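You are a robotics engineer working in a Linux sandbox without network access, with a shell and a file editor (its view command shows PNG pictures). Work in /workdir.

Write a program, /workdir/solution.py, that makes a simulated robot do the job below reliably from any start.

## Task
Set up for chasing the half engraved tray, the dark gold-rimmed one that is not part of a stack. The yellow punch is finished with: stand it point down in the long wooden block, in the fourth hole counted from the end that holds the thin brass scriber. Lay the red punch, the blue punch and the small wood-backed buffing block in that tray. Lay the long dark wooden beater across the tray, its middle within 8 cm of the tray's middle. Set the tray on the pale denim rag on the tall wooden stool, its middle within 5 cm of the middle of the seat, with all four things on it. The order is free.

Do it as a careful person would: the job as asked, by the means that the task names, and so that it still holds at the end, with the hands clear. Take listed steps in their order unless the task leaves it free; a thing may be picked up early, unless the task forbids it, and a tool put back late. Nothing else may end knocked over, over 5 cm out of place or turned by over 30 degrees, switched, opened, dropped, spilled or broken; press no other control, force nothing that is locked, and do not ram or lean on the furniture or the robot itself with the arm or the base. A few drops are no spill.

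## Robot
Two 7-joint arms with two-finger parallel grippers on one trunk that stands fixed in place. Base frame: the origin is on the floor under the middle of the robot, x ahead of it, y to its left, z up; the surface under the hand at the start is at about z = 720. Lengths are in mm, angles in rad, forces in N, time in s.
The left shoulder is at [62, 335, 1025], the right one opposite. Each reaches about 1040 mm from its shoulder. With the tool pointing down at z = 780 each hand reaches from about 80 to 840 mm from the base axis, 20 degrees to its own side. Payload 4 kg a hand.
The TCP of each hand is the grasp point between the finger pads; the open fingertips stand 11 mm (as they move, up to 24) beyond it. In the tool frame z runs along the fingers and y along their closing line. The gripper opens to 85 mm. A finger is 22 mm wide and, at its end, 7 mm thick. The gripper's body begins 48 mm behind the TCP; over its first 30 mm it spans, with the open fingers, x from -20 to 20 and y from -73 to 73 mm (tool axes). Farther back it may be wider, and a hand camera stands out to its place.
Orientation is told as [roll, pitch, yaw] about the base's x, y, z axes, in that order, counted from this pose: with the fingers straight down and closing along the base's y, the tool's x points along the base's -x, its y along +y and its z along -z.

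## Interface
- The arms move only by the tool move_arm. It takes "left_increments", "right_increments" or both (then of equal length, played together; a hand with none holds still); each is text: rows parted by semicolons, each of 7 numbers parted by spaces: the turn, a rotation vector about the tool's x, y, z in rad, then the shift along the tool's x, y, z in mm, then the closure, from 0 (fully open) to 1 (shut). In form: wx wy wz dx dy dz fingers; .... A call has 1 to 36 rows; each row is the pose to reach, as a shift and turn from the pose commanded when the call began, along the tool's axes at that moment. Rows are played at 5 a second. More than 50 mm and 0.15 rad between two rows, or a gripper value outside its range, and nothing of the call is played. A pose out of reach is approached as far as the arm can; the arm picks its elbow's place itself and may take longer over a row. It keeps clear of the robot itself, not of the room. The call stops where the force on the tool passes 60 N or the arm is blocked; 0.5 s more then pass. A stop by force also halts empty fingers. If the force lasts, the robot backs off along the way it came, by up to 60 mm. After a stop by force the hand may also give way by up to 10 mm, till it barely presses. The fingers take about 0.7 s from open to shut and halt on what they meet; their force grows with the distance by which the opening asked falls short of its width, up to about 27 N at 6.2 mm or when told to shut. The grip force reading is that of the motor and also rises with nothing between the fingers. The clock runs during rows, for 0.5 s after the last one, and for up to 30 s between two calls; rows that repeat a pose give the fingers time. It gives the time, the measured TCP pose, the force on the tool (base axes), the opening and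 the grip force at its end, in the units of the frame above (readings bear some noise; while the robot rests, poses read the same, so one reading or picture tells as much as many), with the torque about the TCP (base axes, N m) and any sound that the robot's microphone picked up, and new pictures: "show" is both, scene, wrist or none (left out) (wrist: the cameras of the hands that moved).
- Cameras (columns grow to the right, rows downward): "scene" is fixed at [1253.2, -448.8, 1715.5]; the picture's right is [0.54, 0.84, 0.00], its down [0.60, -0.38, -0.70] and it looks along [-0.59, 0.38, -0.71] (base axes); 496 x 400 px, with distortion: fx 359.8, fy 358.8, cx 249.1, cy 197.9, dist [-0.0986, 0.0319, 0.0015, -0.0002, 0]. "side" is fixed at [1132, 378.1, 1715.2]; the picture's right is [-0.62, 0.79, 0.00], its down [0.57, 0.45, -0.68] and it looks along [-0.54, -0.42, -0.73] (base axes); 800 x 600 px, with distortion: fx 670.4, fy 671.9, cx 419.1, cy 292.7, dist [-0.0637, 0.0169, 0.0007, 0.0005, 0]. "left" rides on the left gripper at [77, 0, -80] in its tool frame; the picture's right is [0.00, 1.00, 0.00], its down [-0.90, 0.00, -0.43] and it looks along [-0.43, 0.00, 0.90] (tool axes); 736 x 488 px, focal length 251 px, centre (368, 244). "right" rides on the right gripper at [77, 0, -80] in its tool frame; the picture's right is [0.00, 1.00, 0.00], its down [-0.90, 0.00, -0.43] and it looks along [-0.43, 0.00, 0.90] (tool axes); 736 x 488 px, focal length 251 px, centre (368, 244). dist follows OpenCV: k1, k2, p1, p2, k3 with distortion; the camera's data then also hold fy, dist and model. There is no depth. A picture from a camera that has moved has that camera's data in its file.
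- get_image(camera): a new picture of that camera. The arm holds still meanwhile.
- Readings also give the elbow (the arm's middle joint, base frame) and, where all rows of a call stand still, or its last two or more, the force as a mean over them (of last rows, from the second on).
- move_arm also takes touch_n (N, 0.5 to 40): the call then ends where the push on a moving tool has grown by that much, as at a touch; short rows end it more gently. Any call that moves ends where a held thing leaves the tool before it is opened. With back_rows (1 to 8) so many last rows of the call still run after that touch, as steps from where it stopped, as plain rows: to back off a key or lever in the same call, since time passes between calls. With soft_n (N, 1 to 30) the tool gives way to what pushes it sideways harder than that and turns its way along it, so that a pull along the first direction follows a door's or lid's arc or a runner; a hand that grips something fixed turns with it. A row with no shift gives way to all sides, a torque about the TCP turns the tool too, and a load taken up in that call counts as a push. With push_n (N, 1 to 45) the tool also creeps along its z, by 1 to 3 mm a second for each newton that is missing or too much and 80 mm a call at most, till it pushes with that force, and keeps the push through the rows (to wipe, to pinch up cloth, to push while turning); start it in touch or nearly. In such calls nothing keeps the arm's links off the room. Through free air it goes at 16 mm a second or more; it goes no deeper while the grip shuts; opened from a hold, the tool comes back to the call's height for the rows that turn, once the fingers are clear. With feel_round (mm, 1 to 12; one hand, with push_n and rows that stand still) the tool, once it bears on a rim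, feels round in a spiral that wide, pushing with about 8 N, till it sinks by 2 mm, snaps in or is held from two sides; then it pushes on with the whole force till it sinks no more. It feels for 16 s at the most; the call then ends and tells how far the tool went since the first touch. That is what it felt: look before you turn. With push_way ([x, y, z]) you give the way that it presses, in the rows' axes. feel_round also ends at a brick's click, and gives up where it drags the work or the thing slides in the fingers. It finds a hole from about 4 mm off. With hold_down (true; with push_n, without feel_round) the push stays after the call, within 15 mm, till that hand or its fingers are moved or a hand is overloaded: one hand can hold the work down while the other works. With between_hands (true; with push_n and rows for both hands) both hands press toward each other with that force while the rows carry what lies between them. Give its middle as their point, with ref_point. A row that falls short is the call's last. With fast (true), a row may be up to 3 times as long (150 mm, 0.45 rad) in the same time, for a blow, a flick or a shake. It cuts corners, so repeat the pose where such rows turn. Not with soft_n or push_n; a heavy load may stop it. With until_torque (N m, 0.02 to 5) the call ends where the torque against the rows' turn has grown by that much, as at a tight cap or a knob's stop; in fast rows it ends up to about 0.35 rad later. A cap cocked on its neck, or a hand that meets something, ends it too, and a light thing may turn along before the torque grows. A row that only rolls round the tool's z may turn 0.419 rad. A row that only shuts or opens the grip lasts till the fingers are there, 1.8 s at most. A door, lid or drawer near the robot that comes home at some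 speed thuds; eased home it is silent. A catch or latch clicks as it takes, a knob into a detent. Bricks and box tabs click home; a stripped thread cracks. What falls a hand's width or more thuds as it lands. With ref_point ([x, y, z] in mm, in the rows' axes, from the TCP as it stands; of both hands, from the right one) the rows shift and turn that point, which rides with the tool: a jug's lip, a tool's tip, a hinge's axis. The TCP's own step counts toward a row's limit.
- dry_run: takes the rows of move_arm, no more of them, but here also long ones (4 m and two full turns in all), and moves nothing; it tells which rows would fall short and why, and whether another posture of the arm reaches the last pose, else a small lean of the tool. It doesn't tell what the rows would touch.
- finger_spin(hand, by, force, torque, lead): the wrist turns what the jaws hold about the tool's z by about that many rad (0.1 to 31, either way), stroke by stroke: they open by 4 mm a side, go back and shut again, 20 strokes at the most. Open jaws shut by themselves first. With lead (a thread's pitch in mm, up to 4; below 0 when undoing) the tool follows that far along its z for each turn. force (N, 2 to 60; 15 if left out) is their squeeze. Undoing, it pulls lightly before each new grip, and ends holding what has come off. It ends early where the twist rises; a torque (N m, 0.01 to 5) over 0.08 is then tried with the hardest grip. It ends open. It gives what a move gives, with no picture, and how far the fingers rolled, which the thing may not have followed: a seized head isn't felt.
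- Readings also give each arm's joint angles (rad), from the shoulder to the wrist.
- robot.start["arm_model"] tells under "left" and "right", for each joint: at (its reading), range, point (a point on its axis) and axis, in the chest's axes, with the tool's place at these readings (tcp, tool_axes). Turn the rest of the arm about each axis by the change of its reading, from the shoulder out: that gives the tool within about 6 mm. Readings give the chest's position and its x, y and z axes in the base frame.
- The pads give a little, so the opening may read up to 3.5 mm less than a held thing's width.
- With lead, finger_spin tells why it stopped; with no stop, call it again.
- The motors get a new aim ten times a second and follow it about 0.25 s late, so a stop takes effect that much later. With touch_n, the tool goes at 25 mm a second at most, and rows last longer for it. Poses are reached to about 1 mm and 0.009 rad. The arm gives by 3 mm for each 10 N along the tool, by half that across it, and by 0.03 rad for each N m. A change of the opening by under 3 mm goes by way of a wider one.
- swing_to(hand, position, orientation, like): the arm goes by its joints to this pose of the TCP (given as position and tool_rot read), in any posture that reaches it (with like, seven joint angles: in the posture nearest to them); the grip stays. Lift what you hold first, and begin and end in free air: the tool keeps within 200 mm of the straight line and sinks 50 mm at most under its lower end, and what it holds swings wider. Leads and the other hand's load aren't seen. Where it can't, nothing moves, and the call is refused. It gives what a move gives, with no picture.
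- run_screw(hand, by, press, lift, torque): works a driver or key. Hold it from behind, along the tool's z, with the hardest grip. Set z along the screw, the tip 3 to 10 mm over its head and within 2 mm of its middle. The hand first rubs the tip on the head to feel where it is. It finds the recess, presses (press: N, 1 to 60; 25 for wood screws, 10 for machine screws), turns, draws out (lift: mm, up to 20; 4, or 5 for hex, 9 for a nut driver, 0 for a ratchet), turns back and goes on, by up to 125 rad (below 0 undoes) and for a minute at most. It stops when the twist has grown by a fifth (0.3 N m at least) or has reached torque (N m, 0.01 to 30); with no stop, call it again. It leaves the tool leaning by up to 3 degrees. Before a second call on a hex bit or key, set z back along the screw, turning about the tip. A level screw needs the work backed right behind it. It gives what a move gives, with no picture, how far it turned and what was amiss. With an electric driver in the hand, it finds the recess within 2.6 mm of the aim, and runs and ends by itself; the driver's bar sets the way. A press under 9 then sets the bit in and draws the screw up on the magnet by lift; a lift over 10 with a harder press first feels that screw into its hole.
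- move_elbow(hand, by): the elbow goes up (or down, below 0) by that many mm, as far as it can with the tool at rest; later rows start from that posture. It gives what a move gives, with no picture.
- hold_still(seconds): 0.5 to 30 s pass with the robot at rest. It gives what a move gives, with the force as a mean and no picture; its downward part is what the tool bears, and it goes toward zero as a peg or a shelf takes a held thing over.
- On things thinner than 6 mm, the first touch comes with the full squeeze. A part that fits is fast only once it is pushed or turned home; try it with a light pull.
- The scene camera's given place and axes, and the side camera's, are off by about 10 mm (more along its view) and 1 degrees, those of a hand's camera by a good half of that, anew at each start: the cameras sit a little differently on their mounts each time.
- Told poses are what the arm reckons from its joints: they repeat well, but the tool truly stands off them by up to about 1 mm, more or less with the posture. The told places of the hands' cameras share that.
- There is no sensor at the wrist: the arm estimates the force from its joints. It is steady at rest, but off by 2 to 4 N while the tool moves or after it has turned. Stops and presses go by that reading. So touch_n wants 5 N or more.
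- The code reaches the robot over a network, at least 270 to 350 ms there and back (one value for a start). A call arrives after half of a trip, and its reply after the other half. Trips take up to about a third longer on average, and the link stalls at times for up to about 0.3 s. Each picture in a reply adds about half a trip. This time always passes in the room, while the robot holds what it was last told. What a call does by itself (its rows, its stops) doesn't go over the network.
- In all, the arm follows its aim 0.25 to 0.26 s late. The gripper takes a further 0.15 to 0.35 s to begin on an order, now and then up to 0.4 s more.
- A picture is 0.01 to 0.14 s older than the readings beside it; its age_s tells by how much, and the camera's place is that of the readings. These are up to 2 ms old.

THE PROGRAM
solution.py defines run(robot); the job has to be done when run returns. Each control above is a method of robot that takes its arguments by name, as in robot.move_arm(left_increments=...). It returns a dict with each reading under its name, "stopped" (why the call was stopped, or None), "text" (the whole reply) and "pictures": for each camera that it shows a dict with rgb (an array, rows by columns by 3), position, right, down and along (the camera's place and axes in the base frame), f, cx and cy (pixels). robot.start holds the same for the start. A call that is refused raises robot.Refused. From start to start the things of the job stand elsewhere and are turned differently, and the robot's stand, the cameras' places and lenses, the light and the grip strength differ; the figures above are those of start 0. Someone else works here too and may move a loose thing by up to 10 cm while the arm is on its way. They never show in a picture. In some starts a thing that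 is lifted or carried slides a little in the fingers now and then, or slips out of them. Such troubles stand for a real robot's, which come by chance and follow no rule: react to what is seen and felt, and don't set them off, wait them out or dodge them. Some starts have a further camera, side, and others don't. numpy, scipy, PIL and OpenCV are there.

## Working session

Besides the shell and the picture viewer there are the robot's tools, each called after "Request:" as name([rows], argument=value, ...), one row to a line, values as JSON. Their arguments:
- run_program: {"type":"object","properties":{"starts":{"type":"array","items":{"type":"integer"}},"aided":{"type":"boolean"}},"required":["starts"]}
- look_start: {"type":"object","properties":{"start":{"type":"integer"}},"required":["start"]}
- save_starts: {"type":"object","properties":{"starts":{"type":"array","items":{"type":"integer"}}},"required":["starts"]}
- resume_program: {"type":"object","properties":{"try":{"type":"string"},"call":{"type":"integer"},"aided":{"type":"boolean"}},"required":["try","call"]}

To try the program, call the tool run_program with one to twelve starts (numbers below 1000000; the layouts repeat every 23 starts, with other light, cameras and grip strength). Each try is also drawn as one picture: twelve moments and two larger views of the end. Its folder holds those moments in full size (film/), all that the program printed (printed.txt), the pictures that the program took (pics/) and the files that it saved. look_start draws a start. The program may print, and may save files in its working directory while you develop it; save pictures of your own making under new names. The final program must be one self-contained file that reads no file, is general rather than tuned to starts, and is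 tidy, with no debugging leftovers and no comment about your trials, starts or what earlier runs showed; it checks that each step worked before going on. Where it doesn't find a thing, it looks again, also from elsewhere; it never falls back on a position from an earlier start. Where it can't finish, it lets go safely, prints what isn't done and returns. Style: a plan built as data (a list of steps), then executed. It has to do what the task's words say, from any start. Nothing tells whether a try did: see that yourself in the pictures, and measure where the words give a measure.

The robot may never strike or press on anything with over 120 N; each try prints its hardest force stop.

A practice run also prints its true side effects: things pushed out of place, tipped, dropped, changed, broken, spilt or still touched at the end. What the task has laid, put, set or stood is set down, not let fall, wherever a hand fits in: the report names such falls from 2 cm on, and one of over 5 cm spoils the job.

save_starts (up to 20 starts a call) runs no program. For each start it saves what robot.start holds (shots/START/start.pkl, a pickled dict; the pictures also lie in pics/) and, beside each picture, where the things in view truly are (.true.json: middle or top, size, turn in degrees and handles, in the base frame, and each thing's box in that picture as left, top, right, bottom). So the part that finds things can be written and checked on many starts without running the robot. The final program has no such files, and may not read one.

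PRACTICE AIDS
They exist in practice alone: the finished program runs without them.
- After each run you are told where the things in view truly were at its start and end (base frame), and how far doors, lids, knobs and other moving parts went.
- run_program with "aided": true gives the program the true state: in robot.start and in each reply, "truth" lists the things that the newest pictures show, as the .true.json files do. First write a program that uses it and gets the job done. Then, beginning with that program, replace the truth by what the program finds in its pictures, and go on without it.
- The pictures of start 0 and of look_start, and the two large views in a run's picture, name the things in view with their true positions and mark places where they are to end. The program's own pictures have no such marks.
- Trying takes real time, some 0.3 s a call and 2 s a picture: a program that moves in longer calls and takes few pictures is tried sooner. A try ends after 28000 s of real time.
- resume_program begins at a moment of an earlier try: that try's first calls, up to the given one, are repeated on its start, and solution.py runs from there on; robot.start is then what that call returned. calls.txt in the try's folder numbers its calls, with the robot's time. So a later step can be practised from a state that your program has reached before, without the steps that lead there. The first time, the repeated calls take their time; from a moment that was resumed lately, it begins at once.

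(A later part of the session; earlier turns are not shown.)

```bash
cd /workdir; cat > tab.py <<'E'
import json,glob,pickle,sys
for s in range(0,40):
    th={}
    for f in glob.glob(f'shots/{s}/pics/*.true.json'):
        for t in json.load(open(f))['things']: th[t['name']]=t
    st=pickle.load(open(f'shots/{s}/start.pkl','rb'))
    print(s, list(st['pictures']), st['left_position'], st['right_position'], st['chest position'])
    if s<25:
      for n,t in sorted(th.items()):
        print('    ',n[:28].ljust(28),t.get('centre',t.get('top')),t['size'],t['yaw'],t.get('tilt'),t.get('foot_top_z'))
E
python3 tab.py
```

```text
0 ['scene', 'right', 'left', 'side'] [346.9, 145.8, 1233.9] [355.5, -123.6, 1234.0] [-0.0, -0.1, 1024.8]
     blue ring punch              [530.0, 260.0, 776.0] [13.0, 13.0, 96.0] -90.0 0 [728.0, 823.0]
     felt buffing block           [299.0, 220.0, 737.0] [70.0, 45.0, 34.0] 85.0 0 [720.0, 754.0]
     half engraved tray           [530.0, -100.0, 741.0] [322.0, 322.0, 42.0] -90.0 0 [720.0, 762.0]
     red scale punch              [342.0, 120.0, 726.0] [13.0, 13.0, 96.0] 0.0 90 [719.0, 733.0]
     seat of the work stool       [945.0, 132.0, 1076.0] [220.0, 220.0] -90.0 None None
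     third hole from the left in  [530.0, 220.0, 728.0] [17.0, 17.0] -90.0 None None
     wooden beater                [564.0, -487.0, 735.0] [358.0, 47.0, 30.0] 177.0 0 [720.0, 750.0]
     yellow dot punch             [502.0, -100.0, 737.0] [13.0, 13.0, 96.0] -90.0 90 [731.0, 744.0]
1 ['scene', 'right', 'left', 'side'] [321.0, 196.4, 1234.6] [367.2, -81.6, 1234.3] [0.1, -0.0, 1024.7]
     blue ring punch              [530.0, 360.0, 776.0] [13.0, 13.0, 96.0] -90.0 0 [728.0, 823.0]
     felt buffing block           [426.0, 317.0, 737.0] [70.0, 45.0, 34.0] -124.0 0 [720.0, 754.0]
     half engraved tray           [530.0, 0.0, 741.0] [322.0, 322.0, 42.0] -90.0 0 [720.0, 762.0]
     red scale punch              [342.0, 220.0, 726.0] [13.0, 13.0, 96.0] 0.0 90 [719.0, 733.0]
     seat of the work stool       [945.0, 232.0, 1076.0] [220.0, 220.0] -90.0 None None
     third hole from the left in  [530.0, 320.0, 728.0] [17.0, 17.0] -90.0 None None
     wooden beater                [728.0, -406.0, 735.0] [358.0, 47.0, 30.0] -12.0 0 [720.0, 750.0]
     yellow dot punch             [502.0, 0.0, 737.0] [13.0, 13.0, 96.0] -90.0 90 [731.0, 744.0]
2 ['scene', 'right', 'left', 'side'] [357.3, 118.3, 1234.0] [353.5, -127.8, 1234.1] [-0.1, 0.0, 1024.9]
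     blue ring punch              [480.0, 260.0, 776.0] [13.0, 13.0, 96.0] -90.0 0 [728.0, 823.0]
     felt buffing block           [277.0, 204.0, 737.0] [70.0, 45.0, 34.0] 123.0 0 [720.0, 754.0]
     half engraved tray           [480.0, -100.0, 741.0] [322.0, 322.0, 42.0] -90.0 0 [720.0, 762.0]
     red scale punch              [292.0, 120.0, 726.0] [13.0, 13.0, 96.0] 0.0 90 [719.0, 733.0]
     seat of the work stool       [895.0, 132.0, 1076.0] [220.0, 220.0] -90.0 None None
     third hole from the left in  [480.0, 220.0, 728.0] [17.0, 17.0] -90.0 None None
     wooden beater                [563.0, -476.0, 735.0] [358.0, 47.0, 30.0] 6.0 0 [720.0, 750.0]
     yellow dot punch             [452.0, -100.0, 737.0] [13.0, 13.0, 96.0] -90.0 90 [731.0, 744.0]
3 ['scene', 'right', 'left', 'side'] [333.8, 173.4, 1233.3] [348.3, -142.5, 1234.3] [0.0, -0.0, 1024.8]
     blue ring punch              [530.0, 310.0, 776.0] [13.0, 13.0, 96.0] -90.0 0 [728.0, 823.0]
     felt buffing block           [362.0, 267.0, 737.0] [70.0, 45.0, 34.0] -140.0 0 [720.0, 754.0]
     half engraved tray           [530.0, -50.0, 741.0] [322.0, 322.0, 42.0] -90.0 0 [720.0, 762.0]
     red scale punch              [342.0, 170.0, 726.0] [13.0, 13.0, 96.0] 0.0 90 [719.0, 733.0]
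     seat of the work stool       [945.0, 182.0, 1076.0] [220.0, 220.0] -90.0 None None
     third hole from the left in  [530.0, 270.0, 728.0] [17.0, 17.0] -90.0 None None
     wooden beater                [545.0, -393.0, 735.0] [358.0, 47.0, 30.0] -165.0 0 [720.0, 750.0]
     yellow dot punch             [502.0, -50.0, 737.0] [13.0, 13.0, 96.0] -90.0 90 [731.0, 744.0]
4 ['scene', 'right', 'left', 'side'] [332.5, 176.2, 1233.8] [350.7, -136.2, 1255.5] [-0.1, 0.3, 1024.7]
     blue ring punch              [530.0, 310.0, 776.0] [13.0, 13.0, 96.0] -90.0 0 [728.0, 823.0]
     felt buffing block           [336.0, 229.0, 737.0] [70.0, 45.0, 34.0] -4.0 0 [720.0, 754.0]
     half engraved tray           [530.0, -50.0, 741.0] [322.0, 322.0, 42.0] -90.0 0 [720.0, 762.0]
     red scale punch              [342.0, 170.0, 726.0] [13.0, 13.0, 96.0] 0.0 90 [719.0, 733.0]
     seat of the work stool       [945.0, 182.0, 1076.0] [220.0, 220.0] -90.0 None None
     third hole from the left in  [530.0, 270.0, 728.0] [17.0, 17.0] -90.0 None None
     wooden beater                [546.0, -425.0, 735.0] [358.0, 47.0, 30.0] 15.0 0 [720.0, 750.0]
     yellow dot punch             [502.0, -50.0, 737.0] [13.0, 13.0, 96.0] -90.0 90 [731.0, 744.0]
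5 ['scene', 'right', 'left', 'side'] [354.4, 125.5, 1234.1] [327.1, -186.0, 1234.3] [-0.1, 0.1, 1024.9]
     blue ring punch              [480.0, 260.0, 776.0] [13.0, 13.0, 96.0] -90.0 0 [728.0, 823.0]
     felt buffing block           [277.0, 221.0, 737.0] [70.0, 45.0, 34.0] -13.0 0 [720.0, 754.0]
     half engraved tray           [480.0, -100.0, 741.0] [322.0, 322.0, 42.0] -90.0 0 [720.0, 762.0]
     red scale punch              [292.0, 120.0, 726.0] [13.0, 13.0, 96.0] 0.0 90 [719.0, 733.0]
     seat of the work stool       [895.0, 132.0, 1076.0] [220.0, 220.0] -90.0 None None
     third hole from the left in  [480.0, 220.0, 728.0] [17.0, 17.0] -90.0 None None
     wooden beater                [546.0, -524.0, 735.0] [358.0, 47.0, 30.0] 0.0 0 [720.0, 750.0]
     yellow dot punch             [452.0, -100.0, 737.0] [13.0, 13.0, 96.0] -90.0 90 [731.0, 744.0]
6 ['scene', 'right', 'left', 'side'] [328.2, 183.5, 1234.0] [362.8, -99.3, 1234.2] [0.0, -0.0, 1024.8]
     blue ring punch              [480.0, 310.0, 776.0] [13.0, 13.0, 96.0] -90.0 0 [728.0, 823.0]
     felt buffing block           [262.0, 279.0, 737.0] [70.0, 45.0, 34.0] 87.0 0 [720.0, 754.0]
     half engraved tray           [480.0, -50.0, 741.0] [322.0, 322.0, 42.0] -90.0 0 [720.0, 762.0]
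     red scale punch              [292.0, 170.0, 726.0] [13.0, 13.0, 96.0] 0.0 90 [719.0, 733.0]
     seat of the work stool       [895.0, 182.0, 1076.0] [220.0, 220.0] -90.0 None None
     third hole from the left in  [480.0, 270.0, 728.0] [17.0, 17.0] -90.0 None None
     wooden beater                [762.0, -275.0, 735.0] [358.0, 47.0, 30.0] 68.0 0 [720.0, 750.0]
     yellow dot punch             [452.0, -50.0, 737.0] [13.0, 13.0, 96.0] -90.0 90 [731.0, 744.0]
7 ['scene', 'right', 'left', 'side'] [338.2, 164.4, 1234.1] [367.8, -78.2, 1234.2] [0.1, -0.1, 1024.7]
     blue ring punch              [480.0, 310.0, 776.0] [13.0, 13.0, 96.0] -90.0 0 [728.0, 823.0]
     felt buffing block           [318.0, 327.0, 737.0] [70.0, 45.0, 34.0] 130.0 0 [720.0, 754.0]
     half engraved tray           [480.0, -50.0, 741.0] [322.0, 322.0, 42.0] -90.0 0 [720.0, 762.0]
     red scale punch              [292.0, 170.0, 726.0] [13.0, 13.0, 96.0] 0.0 90 [719.0, 733.0]
     seat of the work stool       [895.0, 182.0, 1076.0] [220.0, 220.0] -90.0 None None
     third hole from the left in  [480.0, 270.0, 728.0] [17.0, 17.0] -90.0 None None
     wooden beater                [356.0, -346.0, 735.0] [358.0, 47.0, 30.0] -155.0 0 [720.0, 750.0]
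     yellow dot punch             [452.0, -50.0, 737.0] [13.0, 13.0, 96.0] -90.0 90 [731.0, 744.0]
8 ['scene', 'right', 'left', 'side'] [353.3, 129.0, 1233.9] [347.2, -144.8, 1233.4] [0.2, 0.1, 1025.1]
     blue ring punch              [480.0, 260.0, 776.0] [13.0, 13.0, 96.0] -90.0 0 [728.0, 823.0]
     felt buffing block           [253.0, 237.0, 737.0] [70.0, 45.0, 34.0] 101.0 0 [720.0, 754.0]
     half engraved tray           [480.0, -100.0, 741.0] [322.0, 322.0, 42.0] -90.0 0 [720.0, 762.0]
     red scale punch              [292.0, 120.0, 726.0] [13.0, 13.0, 96.0] 0.0 90 [719.0, 733.0]
     seat of the work stool       [895.0, 132.0, 1076.0] [220.0, 220.0] -90.0 None None
     third hole from the left in  [480.0, 220.0, 728.0] [17.0, 17.0] -90.0 None None
     wooden beater                [729.0, -419.0, 735.0] [358.0, 47.0, 30.0] -42.0 0 [720.0, 750.0]
     yellow dot punch             [452.0, -100.0, 737.0] [13.0, 13.0, 96.0] -90.0 90 [731.0, 744.0]
9 ['scene', 'right', 'left', 'side'] [308.9, 215.4, 1234.7] [369.6, -70.8, 1259.2] [-0.1, -0.0, 1024.7]
     blue ring punch              [480.0, 360.0, 776.0] [13.0, 13.0, 96.0] -90.0 0 [728.0, 823.0]
     felt buffing block           [273.0, 379.0, 737.0] [70.0, 45.0, 34.0] 10.0 0 [720.0, 754.0]
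     half engraved tray           [480.0, 0.0, 741.0] [322.0, 322.0, 42.0] -90.0 0 [720.0, 762.0]
     red scale punch              [292.0, 220.0, 726.0] [13.0, 13.0, 96.0] 0.0 90 [719.0, 733.0]
     seat of the work stool       [895.0, 232.0, 1076.0] [220.0, 220.0] -90.0 None None
     third hole from the left in  [480.0, 320.0, 728.0] [17.0, 17.0] -90.0 None None
     wooden beater                [719.0, -407.0, 735.0] [358.0, 47.0, 30.0] 145.0 0 [720.0, 750.0]
     yellow dot punch             [452.0, 0.0, 737.0] [13.0, 13.0, 96.0] -90.0 90 [731.0, 744.0]
10 ['scene', 'right', 'left', 'side'] [307.6, 216.8, 1234.9] [369.3, -70.3, 1234.2] [0.2, 0.0, 1024.9]
     blue ring punch              [530.0, 360.0, 776.0] [13.0, 13.0, 96.0] -90.0 0 [728.0, 823.0]
     felt buffing block           [402.0, 323.0, 737.0] [70.0, 45.0, 34.0] 155.0 0 [720.0, 754.0]
     half engraved tray           [530.0, 0.0, 741.0] [322.0, 322.0, 42.0] -90.0 0 [720.0, 762.0]
     red scale punch              [342.0, 220.0, 726.0] [13.0, 13.0, 96.0] 0.0 90 [719.0, 733.0]
     seat of the work stool       [945.0, 232.0, 1076.0] [220.0, 220.0] -90.0 None None
     third hole from the left in  [530.0, 320.0, 728.0] [17.0, 17.0] -90.0 None None
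     wooden beater                [436.0, -389.0, 735.0] [358.0, 47.0, 30.0] 7.0 0 [720.0, 750.0]
     yellow dot punch             [502.0, 0.0, 737.0] [13.0, 13.0, 96.0] -90.0 90 [731.0, 744.0]
11 ['scene', 'right', 'left', 'side'] [323.2, 192.2, 1233.9] [354.3, -125.7, 1233.9] [0.1, -0.2, 1024.4]
     blue ring punch              [480.0, 310.0, 776.0] [13.0, 13.0, 96.0] -90.0 0 [728.0, 823.0]
     felt buffing block           [364.0, 232.0, 737.0] [70.0, 45.0, 34.0] -55.0 0 [720.0, 754.0]
     half engraved tray           [480.0, -50.0, 741.0] [322.0, 322.0, 42.0] -90.0 0 [720.0, 762.0]
     red scale punch              [292.0, 170.0, 726.0] [13.0, 13.0, 96.0] 0.0 90 [719.0, 733.0]
     seat of the work stool       [895.0, 182.0, 1076.0] [220.0, 220.0] -90.0 None None
     third hole from the left in  [480.0, 270.0, 728.0] [17.0, 17.0] -90.0 None None
     wooden beater                [715.0, -360.0, 735.0] [358.0, 47.0, 30.0] 15.0 0 [720.0, 750.0]
     yellow dot punch             [452.0, -50.0, 737.0] [13.0, 13.0, 96.0] -90.0 90 [731.0, 744.0]
12 ['scene', 'right', 'left', 'side'] [350.7, 136.8, 1234.0] [334.5, -172.4, 1234.2] [-0.0, 0.0, 1024.8]
     blue ring punch              [530.0, 260.0, 776.0] [13.0, 13.0, 96.0] -90.0 0 [728.0, 823.0]
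     felt buffing block           [346.0, 225.0, 737.0] [70.0, 45.0, 34.0] -146.0 0 [720.0, 754.0]
     half engraved tray           [530.0, -100.0, 741.0] [322.0, 322.0, 42.0] -90.0 0 [720.0, 762.0]
     red scale punch              [342.0, 120.0, 726.0] [13.0, 13.0, 96.0] 0.0 90 [719.0, 733.0]
     seat of the work stool       [945.0, 132.0, 1076.0] [220.0, 220.0] -90.0 None None
     third hole from the left in  [530.0, 220.0, 728.0] [17.0, 17.0] -90.0 None None
     wooden beater                [401.0, -430.0, 735.0] [358.0, 47.0, 30.0] -42.0 0 [720.0, 750.0]
     yellow dot punch             [502.0, -100.0, 737.0] [13.0, 13.0, 96.0] -90.0 90 [731.0, 744.0]
13 ['scene', 'right', 'left', 'side'] [324.2, 192.1, 1233.4] [358.9, -110.2, 1234.7] [0.2, -0.0, 1024.6]
     blue ring punch              [480.0, 360.0, 776.0] [13.0, 13.0, 96.0] -90.0 0 [728.0, 823.0]
     felt buffing block           [345.0, 303.0, 737.0] [70.0, 45.0, 34.0] 124.0 0 [720.0, 754.0]
     half engraved tray           [480.0, 0.0, 741.0] [322.0, 322.0, 42.0] -90.0 0 [720.0, 762.0]
     red scale punch              [292.0, 220.0, 726.0] [13.0, 13.0, 96.0] 0.0 90 [719.0, 733.0]
     seat of the work stool       [895.0, 232.0, 1076.0] [220.0, 220.0] -90.0 None None
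     third hole from the left in  [480.0, 320.0, 728.0] [17.0, 17.0] -90.0 None None
     wooden beater                [335.0, -343.0, 735.0] [358.0, 47.0, 30.0] -154.0 0 [720.0, 750.0]
     yellow dot punch             [452.0, 0.0, 737.0] [13.0, 13.0, 96.0] -90.0 90 [731.0, 744.0]
14 ['scene', 'right', 'left', 'side'] [355.9, 122.9, 1234.1] [342.4, -155.8, 1233.8] [0.0, -0.1, 1024.8]
     blue ring punch              [530.0, 260.0, 776.0] [13.0, 13.0, 96.0] -90.0 0 [728.0, 823.0]
     felt buffing block           [347.0, 225.0, 737.0] [70.0, 45.0, 34.0] -125.0 0 [720.0, 754.0]
     half engraved tray           [530.0, -100.0, 741.0] [322.0, 322.0, 42.0] -90.0 0 [720.0, 762.0]
     red scale punch              [342.0, 120.0, 726.0] [13.0, 13.0, 96.0] 0.0 90 [719.0, 733.0]
     seat of the work stool       [945.0, 132.0, 1076.0] [220.0, 220.0] -90.0 None None
     third hole from the left in  [530.0, 220.0, 728.0] [17.0, 17.0] -90.0 None None
     wooden beater                [613.0, -334.0, 735.0] [358.0, 47.0, 30.0] -2.0 0 [720.0, 750.0]
     yellow dot punch             [502.0, -100.0, 737.0] [13.0, 13.0, 96.0] -90.0 90 [731.0, 744.0]
15 ['scene', 'right', 'left', 'side'] [346.4, 146.5, 1234.1] [363.6, -95.9, 1256.6] [0.0, -0.1, 1024.9]
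     blue ring punch              [480.0, 310.0, 776.0] [13.0, 13.0, 96.0] -90.0 0 [728.0, 823.0]
     felt buffing block           [279.0, 312.0, 737.0] [70.0, 45.0, 34.0] -121.0 0 [720.0, 754.0]
     half engraved tray           [480.0, -50.0, 741.0] [322.0, 322.0, 42.0] -90.0 0 [720.0, 762.0]
     red scale punch              [292.0, 170.0, 726.0] [13.0, 13.0, 96.0] 0.0 90 [719.0, 733.0]
     seat of the work stool       [895.0, 182.0, 1076.0] [220.0, 220.0] -90.0 None None
     third hole from the left in  [480.0, 270.0, 728.0] [17.0, 17.0] -90.0 None None
     wooden beater                [698.0, -462.0, 735.0] [358.0, 47.0, 30.0] -67.0 0 [720.0, 750.0]
     yellow dot punch             [452.0, -50.0, 737.0] [13.0, 13.0, 96.0] -90.0 90 [731.0, 744.0]
16 ['scene', 'right', 'left', 'side'] [334.7, 171.8, 1257.1] [350.9, -135.1, 1233.6] [0.1, -0.0, 1024.7]
     blue ring punch              [530.0, 310.0, 776.0] [13.0, 13.0, 96.0] -90.0 0 [728.0, 823.0]
     felt buffing block           [333.0, 307.0, 737.0] [70.0, 45.0, 34.0] 132.0 0 [720.0, 754.0]
     half engraved tray           [530.0, -50.0, 741.0] [322.0, 322.0, 42.0] -90.0 0 [720.0, 762.0]
     red scale punch              [342.0, 170.0, 726.0] [13.0, 13.0, 96.0] 0.0 90 [719.0, 733.0]
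     seat of the work stool       [945.0, 182.0, 1076.0] [220.0, 220.0] -90.0 None None
     third hole from the left in  [530.0, 270.0, 728.0] [17.0, 17.0] -90.0 None None
     wooden beater                [525.0, -429.0, 735.0] [358.0, 47.0, 30.0] -173.0 0 [720.0, 750.0]
     yellow dot punch             [502.0, -50.0, 737.0] [13.0, 13.0, 96.0] -90.0 90 [731.0, 744.0]
17 ['scene', 'right', 'left', 'side'] [305.0, 220.5, 1234.1] [369.2, -70.3, 1234.2] [-0.2, 0.1, 1024.7]
     blue ring punch              [530.0, 360.0, 776.0] [13.0, 13.0, 96.0] -90.0 0 [728.0, 823.0]
     felt buffing block           [379.0, 383.0, 737.0] [70.0, 45.0, 34.0] -43.0 0 [720.0, 754.0]
     half engraved tray           [530.0, 0.0, 741.0] [322.0, 322.0, 42.0] -90.0 0 [720.0, 762.0]
     red scale punch              [342.0, 220.0, 726.0] [13.0, 13.0, 96.0] 0.0 90 [719.0, 733.0]
     seat of the work stool       [945.0, 232.0, 1076.0] [220.0, 220.0] -90.0 None None
     third hole from the left in  [530.0, 320.0, 728.0] [17.0, 17.0] -90.0 None None
     wooden beater                [639.0, -285.0, 735.0] [358.0, 47.0, 30.0] 29.0 0 [720.0, 750.0]
     yellow dot punch             [502.0, 0.0, 737.0] [13.0, 13.0, 96.0] -90.0 90 [731.0, 744.0]
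18 ['scene', 'right', 'left', 'side'] [333.0, 174.9, 1234.1] [369.3, -71.1, 1234.2] [-0.0, 0.0, 1024.9]
     blue ring punch              [530.0, 360.0, 776.0] [13.0, 13.0, 96.0] -90.0 0 [728.0, 823.0]
     felt buffing block           [320.0, 370.0, 737.0] [70.0, 45.0, 34.0] 59.0 0 [720.0, 754.0]
     half engraved tray           [530.0, 0.0, 741.0] [322.0, 322.0, 42.0] -90.0 0 [720.0, 762.0]
     red scale punch              [342.0, 220.0, 726.0] [13.0, 13.0, 96.0] 0.0 90 [719.0, 733.0]
     seat of the work stool       [945.0, 232.0, 1076.0] [220.0, 220.0] -90.0 None None
     third hole from the left in  [530.0, 320.0, 728.0] [17.0, 17.0] -90.0 None None
     wooden beater                [681.0, -450.0, 735.0] [358.0, 47.0, 30.0] 161.0 0 [720.0, 750.0]
     yellow dot punch             [502.0, 0.0, 737.0] [13.0, 13.0, 96.0] -90.0 90 [731.0, 744.0]
19 ['scene', 'right', 'left', 'side'] [355.2, 124.3, 1233.6] [332.1, -177.5, 1234.1] [0.2, 0.2, 1025.0]
     blue ring punch              [530.0, 260.0, 776.0] [13.0, 13.0, 96.0] -90.0 0 [728.0, 823.0]
     felt buffing block           [313.0, 234.0, 737.0] [70.0, 45.0, 34.0] -140.0 0 [720.0, 754.0]
     half engraved tray           [530.0, -100.0, 741.0] [322.0, 322.0, 42.0] -90.0 0 [720.0, 762.0]
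     red scale punch              [342.0, 120.0, 726.0] [13.0, 13.0, 96.0] 0.0 90 [719.0, 733.0]
     seat of the work stool       [945.0, 132.0, 1076.0] [220.0, 220.0] -90.0 None None
     third hole from the left in  [530.0, 220.0, 728.0] [17.0, 17.0] -90.0 None None
     wooden beater                [723.0, -526.0, 735.0] [358.0, 47.0, 30.0] -11.0 0 [720.0, 750.0]
     yellow dot punch             [502.0, -100.0, 737.0] [13.0, 13.0, 96.0] -90.0 90 [731.0, 744.0]
20 ['scene', 'right', 'left', 'side'] [302.4, 224.1, 1234.0] [366.7, -84.5, 1233.9] [-0.0, -0.1, 1024.8]
     blue ring punch              [480.0, 360.0, 776.0] [13.0, 13.0, 96.0] -90.0 0 [728.0, 823.0]
     felt buffing block           [381.0, 312.0, 737.0] [70.0, 45.0, 34.0] 16.0 0 [720.0, 754.0]
     half engraved tray           [480.0, 0.0, 741.0] [322.0, 322.0, 42.0] -90.0 0 [720.0, 762.0]
     red scale punch              [292.0, 220.0, 726.0] [13.0, 13.0, 96.0] 0.0 90 [719.0, 733.0]
     seat of the work stool       [895.0, 232.0, 1076.0] [220.0, 220.0] -90.0 None None
     third hole from the left in  [480.0, 320.0, 728.0] [17.0, 17.0] -90.0 None None
     wooden beater                [664.0, -384.0, 735.0] [358.0, 47.0, 30.0] -158.0 0 [720.0, 750.0]
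     yellow dot punch             [452.0, 0.0, 737.0] [13.0, 13.0, 96.0] -90.0 90 [731.0, 744.0]
21 ['scene', 'right', 'left', 'side'] [346.5, 145.8, 1233.9] [341.6, -157.3, 1263.7] [-0.0, 0.1, 1024.9]
     blue ring punch              [530.0, 260.0, 776.0] [13.0, 13.0, 96.0] -90.0 0 [728.0, 823.0]
     felt buffing block           [431.0, 257.0, 737.0] [70.0, 45.0, 34.0] 8.0 0 [720.0, 754.0]
     half engraved tray           [530.0, -100.0, 741.0] [322.0, 322.0, 42.0] -90.0 0 [720.0, 762.0]
     red scale punch              [342.0, 120.0, 726.0] [13.0, 13.0, 96.0] 0.0 90 [719.0, 733.0]
     seat of the work stool       [945.0, 132.0, 1076.0] [220.0, 220.0] -90.0 None None
     third hole from the left in  [530.0, 220.0, 728.0] [17.0, 17.0] -90.0 None None
     wooden beater                [743.0, -381.0, 735.0] [358.0, 47.0, 30.0] 164.0 0 [720.0, 750.0]
     yellow dot punch             [502.0, -100.0, 737.0] [13.0, 13.0, 96.0] -90.0 90 [731.0, 744.0]
22 ['scene', 'right', 'left', 'side'] [336.2, 169.3, 1234.0] [346.7, -146.1, 1234.0] [0.1, -0.0, 1024.7]
     blue ring punch              [530.0, 310.0, 776.0] [13.0, 13.0, 96.0] -90.0 0 [728.0, 823.0]
     felt buffing block           [324.0, 234.0, 737.0] [70.0, 45.0, 34.0] 59.0 0 [720.0, 754.0]
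     half engraved tray           [530.0, -50.0, 741.0] [322.0, 322.0, 42.0] -90.0 0 [720.0, 762.0]
     red scale punch              [342.0, 170.0, 726.0] [13.0, 13.0, 96.0] 0.0 90 [719.0, 733.0]
     seat of the work stool       [945.0, 182.0, 1076.0] [220.0, 220.0] -90.0 None None
     third hole from the left in  [530.0, 270.0, 728.0] [17.0, 17.0] -90.0 None None
     wooden beater                [531.0, -409.0, 735.0] [358.0, 47.0, 30.0] -154.0 0 [720.0, 750.0]
     yellow dot punch             [502.0, -50.0, 737.0] [13.0, 13.0, 96.0] -90.0 90 [731.0, 744.0]
23 ['scene', 'right', 'left', 'side'] [346.3, 147.0, 1234.5] [352.1, -132.4, 1234.3] [0.2, 0.0, 1024.9]
     blue ring punch              [530.0, 260.0, 776.0] [13.0, 13.0, 96.0] -90.0 0 [728.0, 823.0]
     felt buffing block           [299.0, 220.0, 737.0] [70.0, 45.0, 34.0] 85.0 0 [720.0, 754.0]
     half engraved tray           [530.0, -100.0, 741.0] [322.0, 322.0, 42.0] -90.0 0 [720.0, 762.0]
     red scale punch              [342.0, 120.0, 726.0] [13.0, 13.0, 96.0] 0.0 90 [719.0, 733.0]
     seat of the work stool       [945.0, 132.0, 1076.0] [220.0, 220.0] -90.0 None None
     third hole from the left in  [530.0, 220.0, 728.0] [17.0, 17.0] -90.0 None None
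     wooden beater                [564.0, -487.0, 735.0] [358.0, 47.0, 30.0] 177.0 0 [720.0, 750.0]
     yellow dot punch             [502.0, -100.0, 737.0] [13.0, 13.0, 96.0] -90.0 90 [731.0, 744.0]
24 ['scene', 'right', 'left', 'side'] [323.3, 192.3, 1233.8] [361.7, -104.0, 1233.9] [-0.0, 0.1, 1024.7]
     blue ring punch              [530.0, 360.0, 776.0] [13.0, 13.0, 96.0] -90.0 0 [728.0, 823.0]
     felt buffing block           [426.0, 317.0, 737.0] [70.0, 45.0, 34.0] -124.0 0 [720.0, 754.0]
     half engraved tray           [530.0, 0.0, 741.0] [322.0, 322.0, 42.0] -90.0 0 [720.0, 762.0]
     red scale punch              [342.0, 220.0, 726.0] [13.0, 13.0, 96.0] 0.0 90 [719.0, 733.0]
     seat of the work stool       [945.0, 232.0, 1076.0] [220.0, 220.0] -90.0 None None
     third hole from the left in  [530.0, 320.0, 728.0] [17.0, 17.0] -90.0 None None
     wooden beater                [728.0, -406.0, 735.0] [358.0, 47.0, 30.0] -12.0 0 [720.0, 750.0]
     yellow dot punch             [502.0, 0.0, 737.0] [13.0, 13.0, 96.0] -90.0 90 [731.0, 744.0]
25 ['scene', 'right', 'left', 'side'] [345.5, 149.0, 1234.1] [330.4, -179.6, 1255.1] [0.1, 0.3, 1025.0]
26 ['scene', 'right', 'left', 'side'] [332.6, 176.2, 1233.8] [343.1, -153.2, 1234.0] [-0.1, 0.0, 1024.8]
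27 ['scene', 'right', 'left', 'side'] [339.2, 162.4, 1233.8] [361.6, -105.0, 1234.0] [0.0, -0.1, 1024.7]
28 ['scene', 'right', 'left', 'side'] [356.7, 121.6, 1234.2] [347.5, -144.1, 1233.9] [0.1, -0.1, 1024.8]
29 ['scene', 'right', 'left', 'side'] [336.3, 168.4, 1261.5] [362.1, -103.4, 1234.4] [0.1, -0.2, 1024.7]
30 ['scene', 'right', 'left', 'side'] [338.8, 163.2, 1233.9] [366.4, -84.2, 1233.7] [-0.1, 0.1, 1024.8]
31 ['scene', 'right', 'left', 'side'] [354.2, 127.3, 1233.7] [341.7, -156.8, 1234.1] [-0.0, 0.2, 1024.9]
32 ['scene', 'right', 'left', 'side'] [312.9, 208.8, 1233.9] [367.5, -80.2, 1234.1] [-0.0, 0.2, 1024.9]
33 ['scene', 'right', 'left', 'side'] [320.1, 198.2, 1233.9] [357.8, -115.5, 1233.4] [-0.1, 0.0, 1024.8]
34 ['scene', 'right', 'left', 'side'] [315.3, 205.2, 1233.8] [366.6, -82.9, 1234.3] [-0.0, 0.1, 1024.8]
35 ['scene', 'right', 'left', 'side'] [338.8, 163.7, 1233.1] [338.0, -164.4, 1234.8] [0.0, -0.0, 1024.7]
36 ['scene', 'right', 'left', 'side'] [303.9, 221.7, 1259.5] [370.0, -67.4, 1234.0] [-0.1, 0.0, 1024.6]
37 ['scene', 'right', 'left', 'side'] [332.2, 176.8, 1234.4] [352.7, -133.5, 1234.4] [0.1, 0.1, 1024.7]
38 ['scene', 'right', 'left', 'side'] [341.5, 157.1, 1234.1] [357.6, -116.7, 1233.9] [-0.1, -0.1, 1024.8]
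39 ['scene', 'right', 'left', 'side'] [345.0, 150.2, 1233.8] [353.0, -130.5, 1255.8] [-0.1, 0.0, 1024.6]
```

```bash
cd /workdir; mkdir -p v; cat > mont.py <<'E'
import sys, cv2, numpy as np
def mont(ims, cols, out, scale=1.0):
    ims=[cv2.resize(i,None,fx=scale,fy=scale,interpolation=cv2.INTER_AREA if scale<1 else cv2.INTER_CUBIC) if scale!=1 else i for i in ims]
    h=max(i.shape[0] for i in ims); w=max(i.shape[1] for i in ims)
    rows=(len(ims)+cols-1)//cols
    M=np.zeros((rows*h,cols*w,3),np.uint8)
    for k,i in enumerate(ims):
        M[(k//cols)*h:(k//cols)*h+i.shape[0],(k%cols)*w:(k%cols)*w+i.shape[1]]=i
    cv2.imwrite(out,M)
if __name__=='__main__':
    out=sys.argv[1]; cols=int(sys.argv[2]); sc=float(sys.argv[3])
    mont([cv2.imread(f) for f in sys.argv[4:]],cols,out,sc)
E
python3 - <<'E'
import pickle,cv2
from mont import mont
def g(s,c): return pickle.load(open(f'shots/{s}/start.pkl','rb'))['pictures'][c]['rgb'][...,::-1].copy()
mont([g(0,'side')],1,'v/a.png',2)
mont([g(0,'left'),g(0,'right')],1,'v/b.png',2)
mont([g(s,'scene') for s in range(12)],4,'v/c.png',1)
for s in range(40):
    p=pickle.load(open(f'shots/{s}/start.pkl','rb'))['pictures']
    print(s,[(c,p[c]['position'].round().tolist(),p[c]['f'],p[c]['rgb'].shape[:2]) for c in ('scene','side')],p['left']['f'],p['right']['f'],p['left']['rgb'].shape, 'dist' in p['left'])
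E
```

```text
0 [('scene', [1253.0, -449.0, 1716.0], 359.8, (400, 496)), ('side', [1132.0, 378.0, 1715.0], 670.4, (600, 800))] 251.1 251.1 (488, 736, 3) False
1 [('scene', [975.0, 419.0, 1896.0], 407.1, (400, 496)), ('side', [509.0, 778.0, 1686.0], 565.8, (600, 800))] 251.1 251.1 (488, 736, 3) False
2 [('scene', [1093.0, 509.0, 2086.0], 484.6, (400, 496)), ('side', [479.0, 703.0, 1592.0], 521.2, (600, 800))] 251.1 251.1 (488, 736, 3) False
3 [('scene', [43.0, -733.0, 1562.0], 295.5, (400, 496)), ('side', [178.0, 653.0, 1594.0], 494.4, (600, 800))] 251.1 251.1 (488, 736, 3) False
4 [('scene', [683.0, 484.0, 1858.0], 339.4, (400, 496)), ('side', [1145.0, 31.0, 1858.0], 541.9, (600, 800))] 251.1 251.1 (488, 736, 3) False
5 [('scene', [152.0, 617.0, 1592.0], 303.2, (400, 496)), ('side', [975.0, 374.0, 1783.0], 645.0, (600, 800))] 251.1 251.1 (488, 736, 3) False
6 [('scene', [1120.0, 173.0, 1844.0], 382.5, (400, 496)), ('side', [286.0, 530.0, 1844.0], 580.7, (600, 800))] 251.1 251.1 (488, 736, 3) False
7 [('scene', [985.0, 668.0, 2128.0], 484.6, (400, 496)), ('side', [396.0, 578.0, 1852.0], 603.1, (600, 800))] 251.1 251.1 (488, 736, 3) False
8 [('scene', [1077.0, 372.0, 1792.0], 431.7, (400, 496)), ('side', [263.0, 568.0, 1792.0], 546.5, (600, 800))] 251.1 251.1 (488, 736, 3) False
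9 [('scene', [1221.0, -687.0, 1617.0], 297.4, (400, 496)), ('side', [844.0, 830.0, 1598.0], 643.6, (600, 800))] 251.1 251.1 (488, 736, 3) False
10 [('scene', [1141.0, 422.0, 1785.0], 397.6, (400, 496)), ('side', [1550.0, 753.0, 2320.0], 786.2, (600, 800))] 251.1 251.1 (488, 736, 3) False
11 [('scene', [90.0, 698.0, 1619.0], 351.4, (400, 496)), ('side', [1137.0, 296.0, 1812.0], 657.7, (600, 800))] 251.1 251.1 (488, 736, 3) False
12 [('scene', [878.0, 448.0, 1805.0], 381.6, (400, 496)), ('side', [1432.0, 129.0, 2067.0], 786.2, (600, 800))] 251.1 251.1 (488, 736, 3) False
13 [('scene', [715.0, 654.0, 1802.0], 369.4, (400, 496)), ('side', [1358.0, 438.0, 2056.0], 786.2, (600, 800))] 251.1 251.1 (488, 736, 3) False
14 [('scene', [635.0, 763.0, 1560.0], 326.6, (400, 496)), ('side', [206.0, -773.0, 1560.0], 506.3, (600, 800))] 251.1 251.1 (488, 736, 3) False
15 [('scene', [891.0, 486.0, 1846.0], 429.9, (400, 496)), ('side', [316.0, 664.0, 1735.0], 530.0, (600, 800))] 251.1 251.1 (488, 736, 3) False
16 [('scene', [923.0, 759.0, 1532.0], 357.9, (400, 496)), ('side', [1200.0, -699.0, 1532.0], 553.9, (600, 800))] 251.1 251.1 (488, 736, 3) False
17 [('scene', [668.0, 858.0, 1567.0], 338.2, (400, 496)), ('side', [102.0, 608.0, 1690.0], 486.0, (600, 800))] 251.1 251.1 (488, 736, 3) False
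18 [('scene', [737.0, 533.0, 1918.0], 383.9, (400, 496)), ('side', [1221.0, -558.0, 2205.0], 664.1, (600, 800))] 251.1 251.1 (488, 736, 3) False
19 [('scene', [337.0, -1020.0, 1601.0], 327.1, (400, 496)), ('side', [1020.0, -934.0, 1600.0], 468.5, (600, 800))] 251.1 251.1 (488, 736, 3) False
20 [('scene', [274.0, 537.0, 1867.0], 394.4, (400, 496)), ('side', [1115.0, 200.0, 1867.0], 611.7, (600, 800))] 251.1 251.1 (488, 736, 3) False
21 [('scene', [1147.0, 283.0, 1815.0], 382.7, (400, 496)), ('side', [454.0, 587.0, 1814.0], 595.0, (600, 800))] 251.1 251.1 (488, 736, 3) False
22 [('scene', [1059.0, 646.0, 2069.0], 484.6, (400, 496)), ('side', [408.0, 697.0, 1637.0], 538.3, (600, 800))] 251.1 251.1 (488, 736, 3) False
23 [('scene', [1071.0, 322.0, 1799.0], 388.0, (400, 496)), ('side', [274.0, 726.0, 2060.0], 786.2, (600, 800))] 251.1 251.1 (488, 736, 3) False
24 [('scene', [1091.0, 592.0, 1695.0], 441.3, (400, 496)), ('side', [180.0, 673.0, 1695.0], 545.6, (600, 800))] 251.1 251.1 (488, 736, 3) False
25 [('scene', [419.0, 604.0, 1713.0], 319.4, (400, 496)), ('side', [1275.0, -18.0, 1687.0], 608.4, (600, 800))] 251.1 251.1 (488, 736, 3) False
26 [('scene', [1101.0, 382.0, 1753.0], 377.2, (400, 496)), ('side', [279.0, 822.0, 2002.0], 786.2, (600, 800))] 251.1 251.1 (488, 736, 3) False
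27 [('scene', [802.0, 541.0, 1788.0], 358.3, (400, 496)), ('side', [1393.0, 295.0, 2048.0], 786.2, (600, 800))] 251.1 251.1 (488, 736, 3) False
28 [('scene', [1075.0, 33.0, 1869.0], 357.2, (400, 496)), ('side', [351.0, 412.0, 1869.0], 582.5, (600, 800))] 251.1 251.1 (488, 736, 3) False
29 [('scene', [987.0, 554.0, 1716.0], 426.8, (400, 496)), ('side', [1291.0, 45.0, 1715.0], 641.7, (600, 800))] 251.1 251.1 (488, 736, 3) False
30 [('scene', [1101.0, 472.0, 1718.0], 454.4, (400, 496)), ('side', [276.0, 692.0, 1717.0], 527.6, (600, 800))] 251.1 251.1 (488, 736, 3) False
31 [('scene', [1128.0, -760.0, 1659.0], 297.9, (400, 496)), ('side', [205.0, 664.0, 1659.0], 512.9, (600, 800))] 251.1 251.1 (488, 736, 3) False
32 [('scene', [971.0, 647.0, 1755.0], 438.2, (400, 496)), ('side', [365.0, 648.0, 1867.0], 581.5, (600, 800))] 251.1 251.1 (488, 736, 3) False
33 [('scene', [322.0, 554.0, 1861.0], 326.0, (400, 496)), ('side', [892.0, 761.0, 2137.0], 786.2, (600, 800))] 251.1 251.1 (488, 736, 3) False
34 [('scene', [1164.0, 220.0, 1821.0], 405.4, (400, 496)), ('side', [248.0, 584.0, 1822.0], 641.8, (600, 800))] 251.1 251.1 (488, 736, 3) False
35 [('scene', [1114.0, 353.0, 1739.0], 387.7, (400, 496)), ('side', [1232.0, -451.0, 1755.0], 625.8, (600, 800))] 251.1 251.1 (488, 736, 3) False
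36 [('scene', [993.0, 605.0, 1721.0], 439.1, (400, 496)), ('side', [402.0, 747.0, 1720.0], 578.9, (600, 800))] 251.1 251.1 (488, 736, 3) False
37 [('scene', [325.0, 609.0, 1704.0], 345.2, (400, 496)), ('side', [1085.0, 433.0, 1704.0], 700.5, (600, 800))] 251.1 251.1 (488, 736, 3) False
38 [('scene', [1042.0, 301.0, 1884.0], 411.5, (400, 496)), ('side', [308.0, 529.0, 1865.0], 557.8, (600, 800))] 251.1 251.1 (488, 736, 3) False
39 [('scene', [920.0, 614.0, 1722.0], 381.7, (400, 496)), ('side', [833.0, -860.0, 1620.0], 502.3, (600, 800))] 251.1 251.1 (488, 736, 3) False
```

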